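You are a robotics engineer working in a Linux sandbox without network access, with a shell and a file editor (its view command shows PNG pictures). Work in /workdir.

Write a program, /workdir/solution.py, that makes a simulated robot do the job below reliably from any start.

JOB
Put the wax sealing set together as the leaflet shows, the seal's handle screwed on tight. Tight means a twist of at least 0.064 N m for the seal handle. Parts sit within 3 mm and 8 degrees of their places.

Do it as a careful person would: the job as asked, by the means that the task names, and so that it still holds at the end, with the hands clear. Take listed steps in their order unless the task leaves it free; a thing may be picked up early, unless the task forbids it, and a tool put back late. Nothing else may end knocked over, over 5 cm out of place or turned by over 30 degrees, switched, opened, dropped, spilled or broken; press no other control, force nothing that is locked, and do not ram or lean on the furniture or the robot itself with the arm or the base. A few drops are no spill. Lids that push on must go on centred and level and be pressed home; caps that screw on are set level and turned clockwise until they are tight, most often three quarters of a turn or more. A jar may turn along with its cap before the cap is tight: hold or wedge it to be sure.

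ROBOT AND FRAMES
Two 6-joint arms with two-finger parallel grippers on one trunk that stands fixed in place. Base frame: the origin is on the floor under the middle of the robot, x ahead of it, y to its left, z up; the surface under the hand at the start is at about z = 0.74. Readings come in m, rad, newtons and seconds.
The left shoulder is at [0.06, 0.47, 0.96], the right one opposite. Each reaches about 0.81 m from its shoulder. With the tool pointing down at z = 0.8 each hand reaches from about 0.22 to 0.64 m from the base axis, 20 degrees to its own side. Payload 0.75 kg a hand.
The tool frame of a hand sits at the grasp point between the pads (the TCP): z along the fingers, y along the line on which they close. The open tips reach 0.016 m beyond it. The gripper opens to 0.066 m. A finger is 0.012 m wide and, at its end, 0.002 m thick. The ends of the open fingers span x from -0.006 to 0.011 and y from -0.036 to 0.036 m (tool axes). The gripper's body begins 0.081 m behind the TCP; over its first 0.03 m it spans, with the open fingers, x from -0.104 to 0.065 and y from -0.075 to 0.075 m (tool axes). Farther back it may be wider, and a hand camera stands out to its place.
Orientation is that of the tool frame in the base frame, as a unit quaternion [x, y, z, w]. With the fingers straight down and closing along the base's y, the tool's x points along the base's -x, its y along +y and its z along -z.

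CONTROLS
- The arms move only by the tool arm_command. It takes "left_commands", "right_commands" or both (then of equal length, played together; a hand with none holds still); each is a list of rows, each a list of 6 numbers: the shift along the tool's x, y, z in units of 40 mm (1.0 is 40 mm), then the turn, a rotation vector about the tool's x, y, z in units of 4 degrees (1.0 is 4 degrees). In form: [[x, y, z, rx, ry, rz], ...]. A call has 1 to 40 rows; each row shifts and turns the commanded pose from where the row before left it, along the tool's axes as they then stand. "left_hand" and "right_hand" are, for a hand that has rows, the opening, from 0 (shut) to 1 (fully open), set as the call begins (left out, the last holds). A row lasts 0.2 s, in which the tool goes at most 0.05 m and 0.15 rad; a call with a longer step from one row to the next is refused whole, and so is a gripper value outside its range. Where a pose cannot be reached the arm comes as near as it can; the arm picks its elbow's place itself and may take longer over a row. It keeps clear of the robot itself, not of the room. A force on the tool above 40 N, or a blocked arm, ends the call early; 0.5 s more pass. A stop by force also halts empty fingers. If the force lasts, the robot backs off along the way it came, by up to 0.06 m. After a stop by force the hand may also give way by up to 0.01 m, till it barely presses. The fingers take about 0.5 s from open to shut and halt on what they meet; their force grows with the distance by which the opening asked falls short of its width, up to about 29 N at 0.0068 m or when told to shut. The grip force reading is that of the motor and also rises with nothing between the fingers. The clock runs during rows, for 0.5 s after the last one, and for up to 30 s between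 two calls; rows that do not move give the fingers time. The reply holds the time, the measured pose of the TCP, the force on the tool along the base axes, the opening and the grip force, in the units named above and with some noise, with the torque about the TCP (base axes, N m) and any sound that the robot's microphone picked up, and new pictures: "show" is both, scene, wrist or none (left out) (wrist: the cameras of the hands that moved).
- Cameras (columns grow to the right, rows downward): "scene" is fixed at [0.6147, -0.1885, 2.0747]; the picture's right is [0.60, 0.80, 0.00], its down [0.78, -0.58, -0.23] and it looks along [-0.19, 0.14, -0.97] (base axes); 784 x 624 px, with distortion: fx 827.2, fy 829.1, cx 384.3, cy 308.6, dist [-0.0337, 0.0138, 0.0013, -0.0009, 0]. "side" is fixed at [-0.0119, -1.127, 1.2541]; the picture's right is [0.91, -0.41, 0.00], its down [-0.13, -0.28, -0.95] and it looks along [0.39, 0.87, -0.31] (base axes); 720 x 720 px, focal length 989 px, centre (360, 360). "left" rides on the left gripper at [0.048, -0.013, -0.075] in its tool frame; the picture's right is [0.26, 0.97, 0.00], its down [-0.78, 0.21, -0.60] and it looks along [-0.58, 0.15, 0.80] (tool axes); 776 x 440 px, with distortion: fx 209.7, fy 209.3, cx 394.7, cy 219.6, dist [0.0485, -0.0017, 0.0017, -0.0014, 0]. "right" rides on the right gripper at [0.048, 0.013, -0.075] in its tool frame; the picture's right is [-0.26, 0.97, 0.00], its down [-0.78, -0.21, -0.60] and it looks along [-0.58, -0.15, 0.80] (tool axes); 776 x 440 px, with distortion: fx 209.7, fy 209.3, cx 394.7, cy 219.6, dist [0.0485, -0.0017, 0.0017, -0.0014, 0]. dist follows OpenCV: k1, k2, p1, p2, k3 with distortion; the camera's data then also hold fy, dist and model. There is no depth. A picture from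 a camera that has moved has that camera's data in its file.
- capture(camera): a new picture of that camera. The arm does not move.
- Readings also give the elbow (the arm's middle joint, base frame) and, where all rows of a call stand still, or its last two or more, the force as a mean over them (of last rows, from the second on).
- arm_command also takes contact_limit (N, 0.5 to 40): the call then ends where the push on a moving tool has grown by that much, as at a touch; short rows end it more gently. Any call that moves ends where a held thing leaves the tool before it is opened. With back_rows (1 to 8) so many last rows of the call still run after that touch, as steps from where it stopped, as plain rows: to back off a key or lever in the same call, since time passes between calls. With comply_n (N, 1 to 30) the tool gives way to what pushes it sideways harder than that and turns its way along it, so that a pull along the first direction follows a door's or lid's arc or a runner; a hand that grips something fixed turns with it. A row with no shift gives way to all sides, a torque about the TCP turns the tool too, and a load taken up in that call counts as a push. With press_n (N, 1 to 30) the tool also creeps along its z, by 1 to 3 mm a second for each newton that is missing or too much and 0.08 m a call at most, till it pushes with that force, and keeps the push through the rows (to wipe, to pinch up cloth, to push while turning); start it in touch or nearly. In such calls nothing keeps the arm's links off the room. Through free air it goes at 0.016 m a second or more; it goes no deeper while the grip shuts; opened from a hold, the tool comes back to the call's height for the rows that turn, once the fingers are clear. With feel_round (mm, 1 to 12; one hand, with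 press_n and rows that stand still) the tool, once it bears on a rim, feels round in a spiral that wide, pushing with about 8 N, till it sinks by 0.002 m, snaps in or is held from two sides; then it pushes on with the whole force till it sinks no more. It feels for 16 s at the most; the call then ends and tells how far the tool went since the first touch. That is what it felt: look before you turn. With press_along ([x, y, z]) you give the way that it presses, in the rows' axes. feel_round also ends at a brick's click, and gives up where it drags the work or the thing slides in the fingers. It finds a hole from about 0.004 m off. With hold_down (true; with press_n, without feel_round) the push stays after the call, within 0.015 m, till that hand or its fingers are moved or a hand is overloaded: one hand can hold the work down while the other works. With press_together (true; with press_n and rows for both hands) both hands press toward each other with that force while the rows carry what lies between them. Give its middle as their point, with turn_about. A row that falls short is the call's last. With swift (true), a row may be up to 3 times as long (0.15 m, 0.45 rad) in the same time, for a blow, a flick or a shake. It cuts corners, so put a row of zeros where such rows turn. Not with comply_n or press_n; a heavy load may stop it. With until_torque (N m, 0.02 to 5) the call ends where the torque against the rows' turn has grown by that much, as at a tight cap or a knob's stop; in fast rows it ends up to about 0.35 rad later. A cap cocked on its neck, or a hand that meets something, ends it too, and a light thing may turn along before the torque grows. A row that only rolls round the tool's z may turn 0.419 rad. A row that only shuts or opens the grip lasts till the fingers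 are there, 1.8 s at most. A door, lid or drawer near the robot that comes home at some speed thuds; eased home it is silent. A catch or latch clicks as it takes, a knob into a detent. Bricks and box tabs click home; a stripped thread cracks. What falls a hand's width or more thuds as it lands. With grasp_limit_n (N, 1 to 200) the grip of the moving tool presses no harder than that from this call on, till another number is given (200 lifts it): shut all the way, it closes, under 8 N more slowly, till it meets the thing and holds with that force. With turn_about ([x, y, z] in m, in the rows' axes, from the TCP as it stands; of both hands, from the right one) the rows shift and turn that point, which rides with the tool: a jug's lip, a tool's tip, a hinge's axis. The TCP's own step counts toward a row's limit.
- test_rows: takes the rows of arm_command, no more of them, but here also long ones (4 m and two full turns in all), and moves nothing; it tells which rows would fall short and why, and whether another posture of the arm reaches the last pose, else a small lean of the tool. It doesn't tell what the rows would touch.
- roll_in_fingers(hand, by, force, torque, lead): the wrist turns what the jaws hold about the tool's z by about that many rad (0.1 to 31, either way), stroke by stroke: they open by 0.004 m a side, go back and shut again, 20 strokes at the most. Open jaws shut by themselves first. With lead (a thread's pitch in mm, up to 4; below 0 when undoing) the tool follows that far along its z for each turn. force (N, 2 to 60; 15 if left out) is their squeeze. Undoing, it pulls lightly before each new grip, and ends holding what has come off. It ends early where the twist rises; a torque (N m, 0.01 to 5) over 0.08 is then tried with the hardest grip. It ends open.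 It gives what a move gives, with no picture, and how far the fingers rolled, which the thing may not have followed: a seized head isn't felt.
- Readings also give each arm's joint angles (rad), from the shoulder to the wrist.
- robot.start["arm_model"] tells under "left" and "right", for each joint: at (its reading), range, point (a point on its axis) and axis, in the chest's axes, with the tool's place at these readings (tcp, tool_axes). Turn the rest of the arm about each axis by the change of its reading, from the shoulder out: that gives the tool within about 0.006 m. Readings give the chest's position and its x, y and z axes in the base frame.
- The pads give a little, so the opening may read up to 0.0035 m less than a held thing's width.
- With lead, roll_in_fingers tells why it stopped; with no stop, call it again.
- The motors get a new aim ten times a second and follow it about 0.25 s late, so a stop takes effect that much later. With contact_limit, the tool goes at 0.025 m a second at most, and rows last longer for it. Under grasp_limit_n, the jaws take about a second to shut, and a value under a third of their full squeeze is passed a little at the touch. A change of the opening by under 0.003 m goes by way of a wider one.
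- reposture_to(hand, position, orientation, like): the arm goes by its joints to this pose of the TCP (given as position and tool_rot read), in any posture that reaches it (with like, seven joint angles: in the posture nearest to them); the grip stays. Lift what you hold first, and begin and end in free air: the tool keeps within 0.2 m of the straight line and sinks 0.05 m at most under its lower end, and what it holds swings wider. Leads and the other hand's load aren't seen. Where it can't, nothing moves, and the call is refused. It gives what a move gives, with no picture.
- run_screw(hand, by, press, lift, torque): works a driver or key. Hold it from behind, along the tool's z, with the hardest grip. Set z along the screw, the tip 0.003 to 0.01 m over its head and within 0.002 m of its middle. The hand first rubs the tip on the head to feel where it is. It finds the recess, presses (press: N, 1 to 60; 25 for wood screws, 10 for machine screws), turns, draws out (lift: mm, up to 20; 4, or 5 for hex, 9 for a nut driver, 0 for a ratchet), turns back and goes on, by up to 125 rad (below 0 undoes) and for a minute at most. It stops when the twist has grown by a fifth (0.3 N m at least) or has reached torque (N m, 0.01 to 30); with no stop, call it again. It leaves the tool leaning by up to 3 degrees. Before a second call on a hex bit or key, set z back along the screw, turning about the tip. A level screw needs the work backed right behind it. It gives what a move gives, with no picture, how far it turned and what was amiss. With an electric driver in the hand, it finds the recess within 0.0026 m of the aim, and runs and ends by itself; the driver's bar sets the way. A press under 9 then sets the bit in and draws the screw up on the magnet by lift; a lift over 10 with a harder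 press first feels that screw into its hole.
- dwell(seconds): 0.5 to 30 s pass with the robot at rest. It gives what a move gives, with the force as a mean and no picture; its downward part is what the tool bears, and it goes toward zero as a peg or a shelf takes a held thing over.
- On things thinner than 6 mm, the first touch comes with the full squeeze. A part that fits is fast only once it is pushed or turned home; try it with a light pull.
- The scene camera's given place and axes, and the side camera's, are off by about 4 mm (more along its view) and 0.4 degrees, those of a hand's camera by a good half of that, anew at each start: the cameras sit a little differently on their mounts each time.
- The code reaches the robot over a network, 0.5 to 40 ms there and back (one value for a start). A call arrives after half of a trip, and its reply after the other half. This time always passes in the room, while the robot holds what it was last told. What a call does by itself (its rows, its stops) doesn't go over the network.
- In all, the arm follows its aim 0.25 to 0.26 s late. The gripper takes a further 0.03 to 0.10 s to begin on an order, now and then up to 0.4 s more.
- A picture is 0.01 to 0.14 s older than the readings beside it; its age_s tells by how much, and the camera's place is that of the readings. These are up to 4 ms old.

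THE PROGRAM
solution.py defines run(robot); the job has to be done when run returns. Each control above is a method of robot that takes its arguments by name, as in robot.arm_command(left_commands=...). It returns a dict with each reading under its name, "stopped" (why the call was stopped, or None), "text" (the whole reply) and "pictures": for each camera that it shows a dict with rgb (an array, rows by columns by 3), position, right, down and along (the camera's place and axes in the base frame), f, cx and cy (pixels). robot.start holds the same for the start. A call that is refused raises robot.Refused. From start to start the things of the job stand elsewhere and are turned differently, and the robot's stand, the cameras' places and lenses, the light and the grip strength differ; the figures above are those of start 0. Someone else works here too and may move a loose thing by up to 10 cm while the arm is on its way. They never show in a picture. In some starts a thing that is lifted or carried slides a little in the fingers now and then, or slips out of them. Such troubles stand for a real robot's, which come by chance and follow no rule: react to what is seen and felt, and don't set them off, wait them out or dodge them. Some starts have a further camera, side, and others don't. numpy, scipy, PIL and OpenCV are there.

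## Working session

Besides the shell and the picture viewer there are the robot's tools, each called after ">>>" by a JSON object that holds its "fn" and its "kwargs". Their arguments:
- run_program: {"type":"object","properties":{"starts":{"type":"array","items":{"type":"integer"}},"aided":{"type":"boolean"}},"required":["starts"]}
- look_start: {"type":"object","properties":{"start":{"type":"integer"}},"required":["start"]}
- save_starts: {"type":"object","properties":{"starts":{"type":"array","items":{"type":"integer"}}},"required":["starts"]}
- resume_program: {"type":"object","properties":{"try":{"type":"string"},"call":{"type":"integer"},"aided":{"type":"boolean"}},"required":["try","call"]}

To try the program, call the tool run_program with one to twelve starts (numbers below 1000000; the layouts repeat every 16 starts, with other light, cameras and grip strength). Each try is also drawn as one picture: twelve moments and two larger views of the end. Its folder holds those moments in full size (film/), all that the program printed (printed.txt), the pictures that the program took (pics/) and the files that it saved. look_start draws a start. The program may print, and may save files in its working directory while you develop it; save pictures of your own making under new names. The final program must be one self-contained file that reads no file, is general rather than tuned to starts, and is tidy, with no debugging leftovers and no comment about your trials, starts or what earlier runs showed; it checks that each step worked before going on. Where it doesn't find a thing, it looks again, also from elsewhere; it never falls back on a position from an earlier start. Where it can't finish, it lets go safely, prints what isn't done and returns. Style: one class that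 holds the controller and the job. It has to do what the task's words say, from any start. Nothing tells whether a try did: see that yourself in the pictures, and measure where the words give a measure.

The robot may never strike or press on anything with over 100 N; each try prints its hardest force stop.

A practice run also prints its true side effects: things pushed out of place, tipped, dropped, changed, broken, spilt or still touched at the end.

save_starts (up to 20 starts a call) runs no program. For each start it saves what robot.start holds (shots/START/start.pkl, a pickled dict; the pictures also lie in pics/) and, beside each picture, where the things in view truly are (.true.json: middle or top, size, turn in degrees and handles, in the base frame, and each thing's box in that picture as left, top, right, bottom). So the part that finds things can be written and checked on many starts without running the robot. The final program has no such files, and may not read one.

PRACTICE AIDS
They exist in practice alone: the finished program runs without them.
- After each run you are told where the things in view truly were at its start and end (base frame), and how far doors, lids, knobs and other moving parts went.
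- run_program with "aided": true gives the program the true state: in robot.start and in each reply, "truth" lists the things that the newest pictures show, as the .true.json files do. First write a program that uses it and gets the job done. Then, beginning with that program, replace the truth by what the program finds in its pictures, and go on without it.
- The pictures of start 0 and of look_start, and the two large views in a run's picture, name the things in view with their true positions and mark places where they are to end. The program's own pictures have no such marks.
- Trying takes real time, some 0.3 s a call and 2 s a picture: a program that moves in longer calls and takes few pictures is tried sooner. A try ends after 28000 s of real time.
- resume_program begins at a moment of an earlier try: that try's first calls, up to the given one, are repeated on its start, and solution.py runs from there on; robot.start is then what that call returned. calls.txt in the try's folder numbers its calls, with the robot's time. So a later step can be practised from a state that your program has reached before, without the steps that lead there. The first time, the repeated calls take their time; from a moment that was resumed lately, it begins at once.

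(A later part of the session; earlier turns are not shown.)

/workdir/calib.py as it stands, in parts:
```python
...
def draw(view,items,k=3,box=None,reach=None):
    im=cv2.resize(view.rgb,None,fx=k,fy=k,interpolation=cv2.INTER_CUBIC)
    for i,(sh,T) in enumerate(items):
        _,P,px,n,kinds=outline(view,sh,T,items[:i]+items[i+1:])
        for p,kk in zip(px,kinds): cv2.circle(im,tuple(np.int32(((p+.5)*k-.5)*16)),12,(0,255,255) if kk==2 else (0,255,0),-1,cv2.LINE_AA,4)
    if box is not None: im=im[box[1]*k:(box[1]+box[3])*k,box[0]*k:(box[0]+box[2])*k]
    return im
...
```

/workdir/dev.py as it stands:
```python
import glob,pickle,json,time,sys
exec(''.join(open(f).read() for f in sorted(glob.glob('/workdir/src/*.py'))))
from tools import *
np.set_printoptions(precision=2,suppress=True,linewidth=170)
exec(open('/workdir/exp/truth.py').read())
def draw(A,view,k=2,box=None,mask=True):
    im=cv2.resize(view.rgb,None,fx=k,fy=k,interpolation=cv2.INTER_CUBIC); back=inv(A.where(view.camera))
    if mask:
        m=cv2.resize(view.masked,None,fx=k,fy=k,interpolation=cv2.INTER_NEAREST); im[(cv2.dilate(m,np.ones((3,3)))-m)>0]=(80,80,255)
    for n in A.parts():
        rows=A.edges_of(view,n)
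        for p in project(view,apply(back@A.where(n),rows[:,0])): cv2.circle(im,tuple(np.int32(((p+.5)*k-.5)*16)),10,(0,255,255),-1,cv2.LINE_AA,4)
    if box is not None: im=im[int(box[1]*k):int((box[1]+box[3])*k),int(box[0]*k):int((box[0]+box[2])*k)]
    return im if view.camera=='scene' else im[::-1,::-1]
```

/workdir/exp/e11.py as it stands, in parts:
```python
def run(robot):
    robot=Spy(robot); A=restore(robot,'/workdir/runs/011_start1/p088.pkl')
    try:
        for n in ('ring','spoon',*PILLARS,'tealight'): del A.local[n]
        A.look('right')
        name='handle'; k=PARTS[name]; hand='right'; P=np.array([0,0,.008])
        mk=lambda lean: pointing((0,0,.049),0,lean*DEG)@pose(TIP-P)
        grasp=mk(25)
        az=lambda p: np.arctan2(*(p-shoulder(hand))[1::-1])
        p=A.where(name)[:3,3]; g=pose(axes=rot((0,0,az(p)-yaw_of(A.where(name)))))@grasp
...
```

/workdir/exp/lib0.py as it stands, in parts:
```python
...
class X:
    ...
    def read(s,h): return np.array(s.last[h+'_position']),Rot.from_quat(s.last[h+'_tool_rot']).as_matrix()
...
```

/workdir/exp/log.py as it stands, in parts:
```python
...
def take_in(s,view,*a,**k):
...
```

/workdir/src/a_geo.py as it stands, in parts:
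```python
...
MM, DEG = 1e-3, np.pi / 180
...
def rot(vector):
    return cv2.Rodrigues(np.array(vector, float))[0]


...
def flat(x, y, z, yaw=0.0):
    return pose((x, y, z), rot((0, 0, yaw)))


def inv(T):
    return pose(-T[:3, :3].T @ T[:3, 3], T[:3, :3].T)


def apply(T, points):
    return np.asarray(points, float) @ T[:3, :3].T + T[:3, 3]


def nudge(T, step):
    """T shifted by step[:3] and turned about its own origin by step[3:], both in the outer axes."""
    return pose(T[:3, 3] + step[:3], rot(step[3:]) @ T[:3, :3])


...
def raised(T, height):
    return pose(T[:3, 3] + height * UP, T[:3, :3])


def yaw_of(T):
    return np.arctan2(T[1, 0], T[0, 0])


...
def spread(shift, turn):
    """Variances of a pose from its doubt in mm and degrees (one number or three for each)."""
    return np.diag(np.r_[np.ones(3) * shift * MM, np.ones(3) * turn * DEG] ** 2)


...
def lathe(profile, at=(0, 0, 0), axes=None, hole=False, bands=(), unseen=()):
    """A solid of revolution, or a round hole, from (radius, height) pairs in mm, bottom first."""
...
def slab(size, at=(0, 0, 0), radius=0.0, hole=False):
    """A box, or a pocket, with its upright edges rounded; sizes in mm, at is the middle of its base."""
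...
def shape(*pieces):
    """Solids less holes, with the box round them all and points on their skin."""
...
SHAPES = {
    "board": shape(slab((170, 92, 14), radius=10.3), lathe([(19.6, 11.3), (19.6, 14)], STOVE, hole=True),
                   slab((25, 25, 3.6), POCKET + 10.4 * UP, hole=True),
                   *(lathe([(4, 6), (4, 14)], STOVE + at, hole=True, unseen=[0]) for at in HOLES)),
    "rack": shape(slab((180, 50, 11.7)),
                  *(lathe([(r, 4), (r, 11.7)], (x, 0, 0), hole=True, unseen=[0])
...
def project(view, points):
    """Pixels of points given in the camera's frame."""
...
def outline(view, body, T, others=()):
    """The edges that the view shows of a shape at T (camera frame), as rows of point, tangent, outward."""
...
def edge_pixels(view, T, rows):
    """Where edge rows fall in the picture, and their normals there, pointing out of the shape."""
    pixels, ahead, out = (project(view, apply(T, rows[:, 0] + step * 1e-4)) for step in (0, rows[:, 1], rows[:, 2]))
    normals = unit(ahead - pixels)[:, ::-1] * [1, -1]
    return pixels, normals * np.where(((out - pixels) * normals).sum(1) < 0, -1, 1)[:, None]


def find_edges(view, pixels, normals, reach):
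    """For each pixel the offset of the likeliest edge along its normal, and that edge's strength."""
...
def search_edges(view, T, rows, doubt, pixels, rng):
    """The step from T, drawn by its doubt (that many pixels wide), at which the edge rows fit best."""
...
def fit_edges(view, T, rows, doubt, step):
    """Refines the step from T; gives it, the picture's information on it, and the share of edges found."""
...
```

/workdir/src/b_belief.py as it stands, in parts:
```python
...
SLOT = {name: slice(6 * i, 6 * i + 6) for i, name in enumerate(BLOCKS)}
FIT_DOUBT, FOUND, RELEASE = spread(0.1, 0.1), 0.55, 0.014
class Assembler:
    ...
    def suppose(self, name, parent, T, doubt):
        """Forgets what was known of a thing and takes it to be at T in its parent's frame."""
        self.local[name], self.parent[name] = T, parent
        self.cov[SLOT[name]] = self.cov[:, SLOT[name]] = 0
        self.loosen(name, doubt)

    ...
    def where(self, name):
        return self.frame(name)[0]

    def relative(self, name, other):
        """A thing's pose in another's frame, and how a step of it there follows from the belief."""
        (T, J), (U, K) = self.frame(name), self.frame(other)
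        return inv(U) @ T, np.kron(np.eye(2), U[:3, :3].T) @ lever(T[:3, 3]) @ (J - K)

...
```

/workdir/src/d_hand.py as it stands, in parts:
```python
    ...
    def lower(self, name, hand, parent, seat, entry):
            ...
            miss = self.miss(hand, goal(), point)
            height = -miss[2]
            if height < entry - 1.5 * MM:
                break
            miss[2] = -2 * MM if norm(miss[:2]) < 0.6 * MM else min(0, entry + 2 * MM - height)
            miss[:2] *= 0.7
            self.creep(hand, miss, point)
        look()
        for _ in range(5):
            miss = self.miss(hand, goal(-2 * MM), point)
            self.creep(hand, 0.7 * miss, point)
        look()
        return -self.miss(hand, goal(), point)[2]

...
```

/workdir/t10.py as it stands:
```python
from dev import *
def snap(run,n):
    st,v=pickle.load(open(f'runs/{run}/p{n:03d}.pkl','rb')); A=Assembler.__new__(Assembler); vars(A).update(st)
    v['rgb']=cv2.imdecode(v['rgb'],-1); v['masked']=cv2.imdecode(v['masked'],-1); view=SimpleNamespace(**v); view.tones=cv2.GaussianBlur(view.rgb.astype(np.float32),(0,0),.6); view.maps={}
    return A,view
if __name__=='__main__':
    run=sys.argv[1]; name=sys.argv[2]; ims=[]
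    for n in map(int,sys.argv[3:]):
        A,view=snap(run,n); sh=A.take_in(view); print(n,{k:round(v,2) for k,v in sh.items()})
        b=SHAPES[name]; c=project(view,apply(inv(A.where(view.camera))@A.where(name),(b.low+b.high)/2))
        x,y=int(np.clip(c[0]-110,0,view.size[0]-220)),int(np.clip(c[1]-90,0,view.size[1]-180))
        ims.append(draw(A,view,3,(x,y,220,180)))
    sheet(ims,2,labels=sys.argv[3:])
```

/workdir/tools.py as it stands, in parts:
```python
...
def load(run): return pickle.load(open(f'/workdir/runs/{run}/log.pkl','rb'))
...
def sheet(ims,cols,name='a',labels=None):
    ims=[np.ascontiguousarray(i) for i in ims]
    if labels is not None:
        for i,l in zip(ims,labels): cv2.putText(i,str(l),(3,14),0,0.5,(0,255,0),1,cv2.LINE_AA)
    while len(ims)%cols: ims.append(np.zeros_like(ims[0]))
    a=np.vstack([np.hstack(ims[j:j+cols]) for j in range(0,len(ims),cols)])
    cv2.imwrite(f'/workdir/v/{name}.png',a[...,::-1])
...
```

View /workdir/v/a.png

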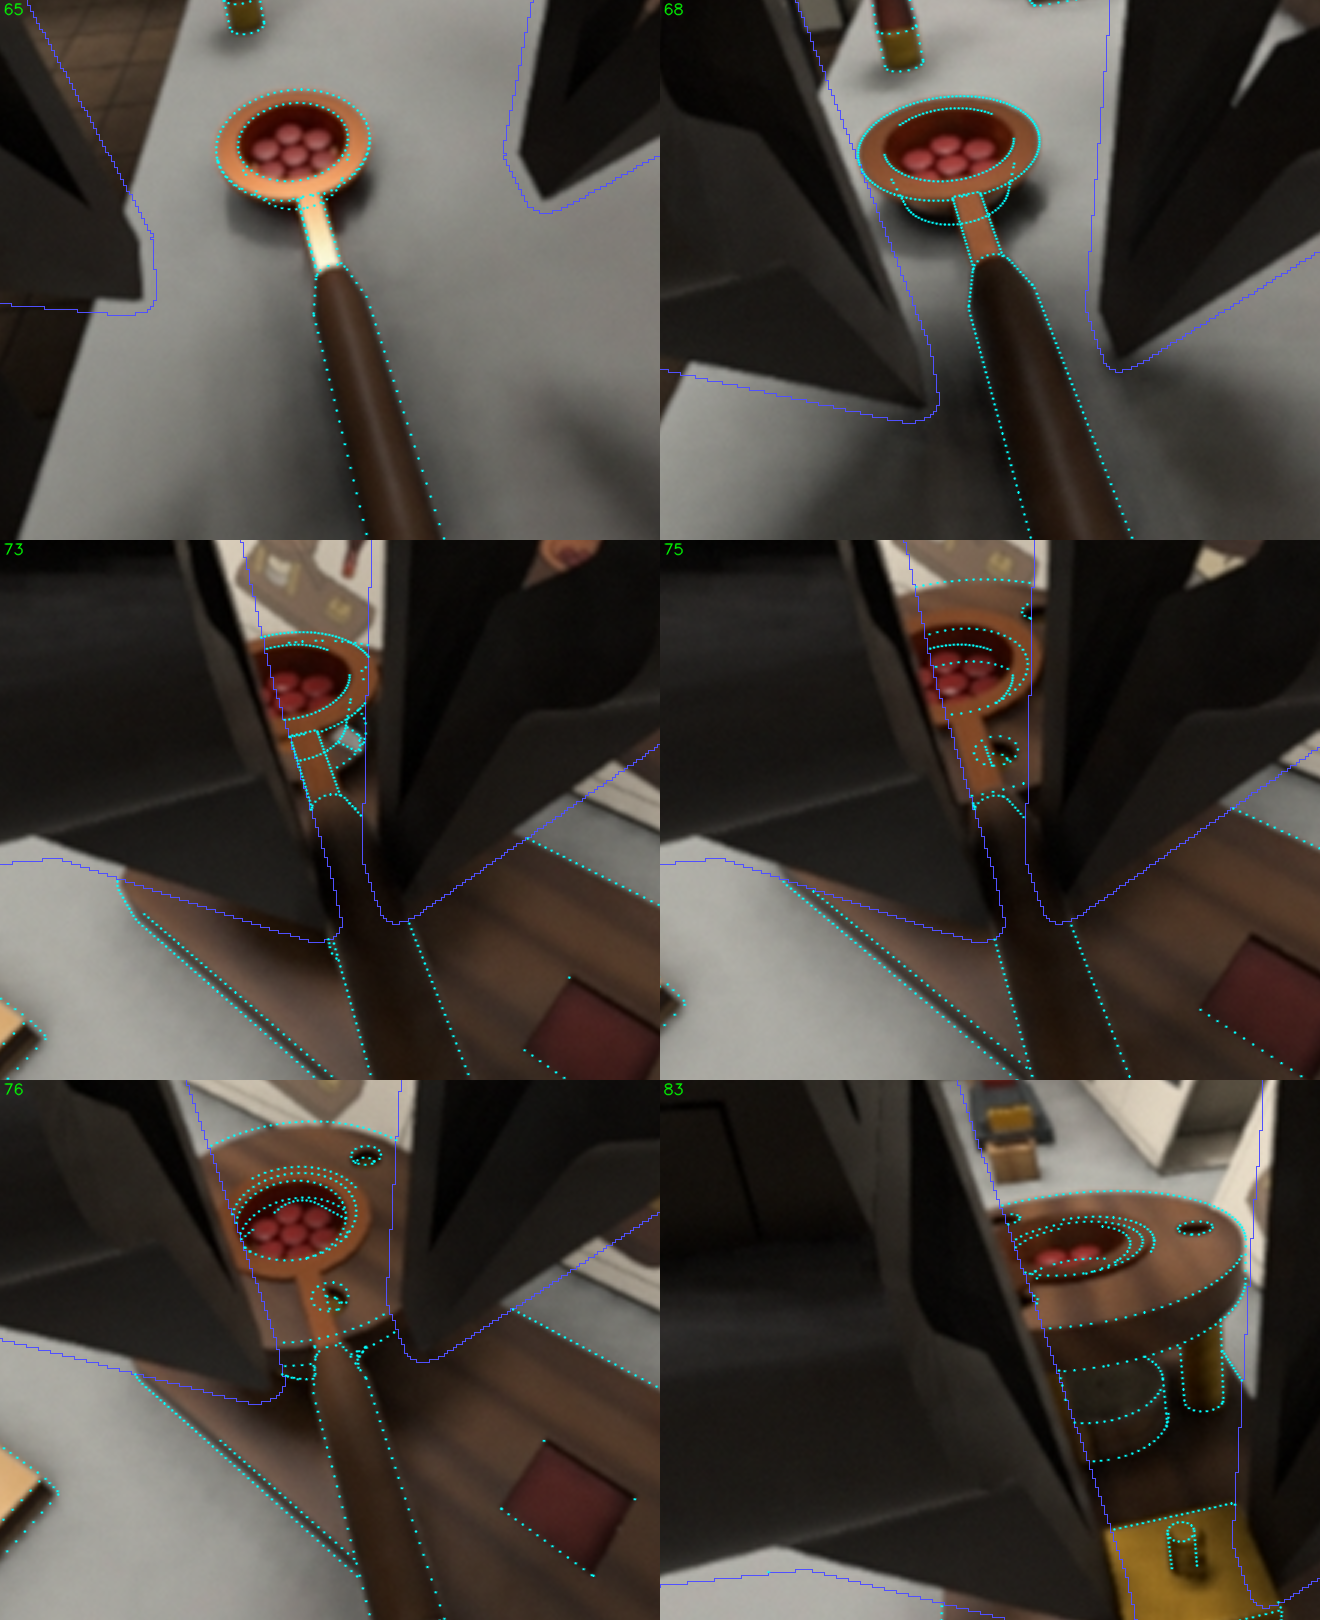

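```bash
cd /workdir && export OMP_NUM_THREADS=1 && python -c "
import json
for t in json.load(open('shots/16/pics/000_scene.true.json'))['things']:
    if t['name'] in('melting spoon','seal handle','stove ring','square seal head'): print(t)
import glob
print({tuple(t['foot_top_z']) for f in glob.glob('shots/*/pics/000_scene.true.json') for t in json.load(open(f))['things'] if t['name']=='sealing set board'})
"; cat > t11.py <<'EOF'
from t10 import *
from scipy.optimize import minimize
def mk(p):
    R,r,rb,d,nw,x0,hz,hr,r0,inc,L,t=p
    return shape(lathe([(R,-t),(R,0)]),lathe([(rb,-d),(16,-t)],unseen=[1]),lathe([(r,-9),(r,0)],hole=True,unseen=[0]),slab((x0-R+.5,nw,t),((x0+R)/2,0,-t)),
      lathe([(r0,0),(hr,L),(hr,100.2-x0)],(x0,0,hz),rot((0,np.pi/2-inc*DEG,0))))
p0=np.array([20.9,15,13,14,5.8,45.2,1.5,5.9,3.5,0,8.5,.6])
V=[]
for n in (65,66,67,68,69,70,76,83,88):
    A,view=snap('011_start1',n)
    if n>=76:
        del A.local['spoon']; A.take_in(view); A.suppose('spoon','ring',inv(A.where('ring'))@A.where('board')@flat(-.036,0,.0667,-35*DEG),spread((1,1,.2),(.2,.2,2)))
        L=A.local['spoon']; A.local['spoon']=flat(0,0,.0107,yaw_of(L))
    else: A.take_in(view)
    T,J=A.relative('spoon',view.camera); own=J[:,SLOT['spoon']]
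    D=own@(spread((1,1,.3),(.2,.2,2)) if n>=76 else spread(1,1.5))@own.T+FIT_DOUBT
    if n>=76: T=nudge(T,search_edges(view,T,outline(view,SHAPES['spoon'],T),D,3,A.rng))
    V.append((A,view,T,D))
def score(p,show=False):
    S=mk(p); out=[]
    for A,view,T,D in V:
        back=inv(A.where(view.camera)); rows=outline(view,S,T,[(SHAPES['ring'],back@raised(A.where('ring'),-.001))])
        step,_,sh=fit_edges(view,T,rows,D,np.zeros(6)); U=nudge(T,step); px,nm=edge_pixels(view,U,rows); o,st=find_edges(view,px,nm,2)
        out.append(np.mean(np.exp(-(o/.5)**2)*(st>.25)))
    if show: print(np.array(out))
    return np.mean(out)
print(score(p0,1)); p=p0.copy(); st=np.array([.2,.3,1,1,.3,.7,.6,.2,.4,1,1.5,.4])
for it in range(3):
    for i in range(len(p)):
        c=[(score(q),q) for k in(-1,0,1) for q in [p+k*st[i]*np.eye(len(p))[i]] if q[-1]>.3]; p=max(c,key=lambda t:t[0])[1]
    print(p,score(p,1))
SHAPES['spoon']=mk(p); ims=[]
for A,view,T,D in V[3:4]+V[6:]:
    A.parent['spoon']=view.camera; A.local['spoon']=nudge(T,fit_edges(view,T,outline(view,SHAPES['spoon'],T),D,np.zeros(6))[0]); b=SHAPES['spoon']; c=project(view,apply(T,(b.low+b.high)/2))
    x,y=int(np.clip(c[0]-110,0,view.size[0]-220)),int(np.clip(c[1]-90,0,view.size[1]-180)); ims.append(draw(A,view,3,(x,y,220,180)))
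sheet(ims,2)
EOF
time python t11.py
```

```text
{'name': 'stove ring', 'centre': [0.514, -0.255, 0.745], 'size': [0.084, 0.084, 0.01], 'yaw': 140.0, 'tilt': 0, 'foot_top_z': [0.74, 0.75], 'box': [523, 210, 584, 257]}
{'name': 'melting spoon', 'centre': [0.347, -0.108, 0.748], 'size': [0.121, 0.04, 0.023], 'yaw': -88.0, 'tilt': 7, 'foot_top_z': [0.729, 0.766], 'box': [411, 346, 511, 379]}
{'name': 'square seal head', 'centre': [0.457, -0.146, 0.75], 'size': [0.024, 0.024, 0.021], 'yaw': -77.0, 'tilt': 0, 'foot_top_z': [0.74, 0.761], 'box': [465, 261, 490, 287]}
{'name': 'seal handle', 'centre': [0.512, -0.135, 0.773], 'size': [0.024, 0.024, 0.066], 'yaw': -162.0, 'tilt': 0, 'foot_top_z': [0.74, 0.806], 'box': [455, 209, 475, 243]}
{(0.74, 0.754)}
[0.76 0.62 0.57 0.55 0.56 0.55 0.61 0.23 0.35]
0.5342672261125694
[0.78 0.7  0.65 0.58 0.57 0.52 0.61 0.44 0.44]
[20.9 14.7 12.  13.   5.5 45.2  0.9  5.7  3.1  0.   7.   1. ] 0.5880519339965254
[0.76 0.7  0.66 0.64 0.61 0.57 0.62 0.66 0.63]
[21.1 15.  11.  12.   5.5 45.2  0.9  5.7  3.5  0.   8.5  1.4] 0.6492514398354012
[0.73 0.69 0.66 0.64 0.62 0.67 0.6  0.76 0.67]
[21.1 14.7 12.  12.   5.5 45.2  0.9  5.7  3.5  1.   8.5  1.8] 0.6707410927207191
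real	0m34.028s
user	0m32.879s
sys	0m1.185s
```

```bash
cd /workdir && export OMP_NUM_THREADS=1 && python - <<'EOF'
s=open('t11.py').read()
s=s.replace("p0=np.array([20.9,15,13,14,5.8,45.2,1.5,5.9,3.5,0,8.5,.6])","p0=np.array([21,14.8,12,13,5.6,45.2,.9,5.8,3.5,1,8.5,1.8])")
s=s.replace("flat(0,0,.0107,yaw_of(L))","flat(0,0,.0117,yaw_of(L))").replace("spread((1,1,.3),(.2,.2,2))","spread((1,1,.6),(.2,.2,2))")
s=s.replace("for n in (65,66,67,68,69,70,76,83,88)","for n in (65,66,68,70,71,73,76,83,84,88)")
s=s.replace("range(3):\n    for i","range(5):\n    if it==3: st/=2\n    for i").replace("V[3:4]+V[6:]","V[2:3]+V[6:8]+V[9:]")
s+="\nfor A,view,T,D in V[6:]: print(A.relative('spoon','ring')[0][:3,3]*1e3)\n"
open('t11.py','w').write(s)
EOF
time python t11.py
```

```text
[0.74 0.66 0.64 0.67 0.52 0.48 0.59 0.75 0.62 0.68]
0.6359332394431224
[0.73 0.71 0.65 0.67 0.58 0.6  0.64 0.76 0.63 0.68]
[21.  14.8 11.  13.   5.6 44.5  0.3  5.6  3.5  2.   7.   1.8] 0.6645578461800263
[0.73 0.75 0.63 0.67 0.61 0.6  0.63 0.8  0.65 0.72]
[21.  14.8 10.  14.   5.6 45.2  0.3  5.6  3.5  2.   7.   1.8] 0.6790314012052043
[0.73 0.75 0.63 0.67 0.61 0.6  0.63 0.8  0.65 0.72]
[21.  14.8 10.  14.   5.6 45.2  0.3  5.6  3.5  2.   7.   1.8] 0.6790314012052043
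[0.74 0.74 0.66 0.67 0.61 0.61 0.61 0.81 0.63 0.73]
[20.9  14.8  10.   14.    5.75 44.85  0.3   5.6   3.5   2.    7.    1.8 ] 0.68159533025135
[0.74 0.74 0.66 0.67 0.61 0.61 0.61 0.81 0.63 0.73]
[20.9  14.8  10.   14.    5.75 44.85  0.3   5.6   3.5   2.    7.    1.8 ] 0.68159533025135
[ 1.62 -2.25 11.08]
[ 0.81 -1.79 11.51]
[ 0.  -0.  11.7]
[ 0.57 -1.51 11.49]
real	0m49.318s
user	0m48.441s
sys	0m1.023s
```

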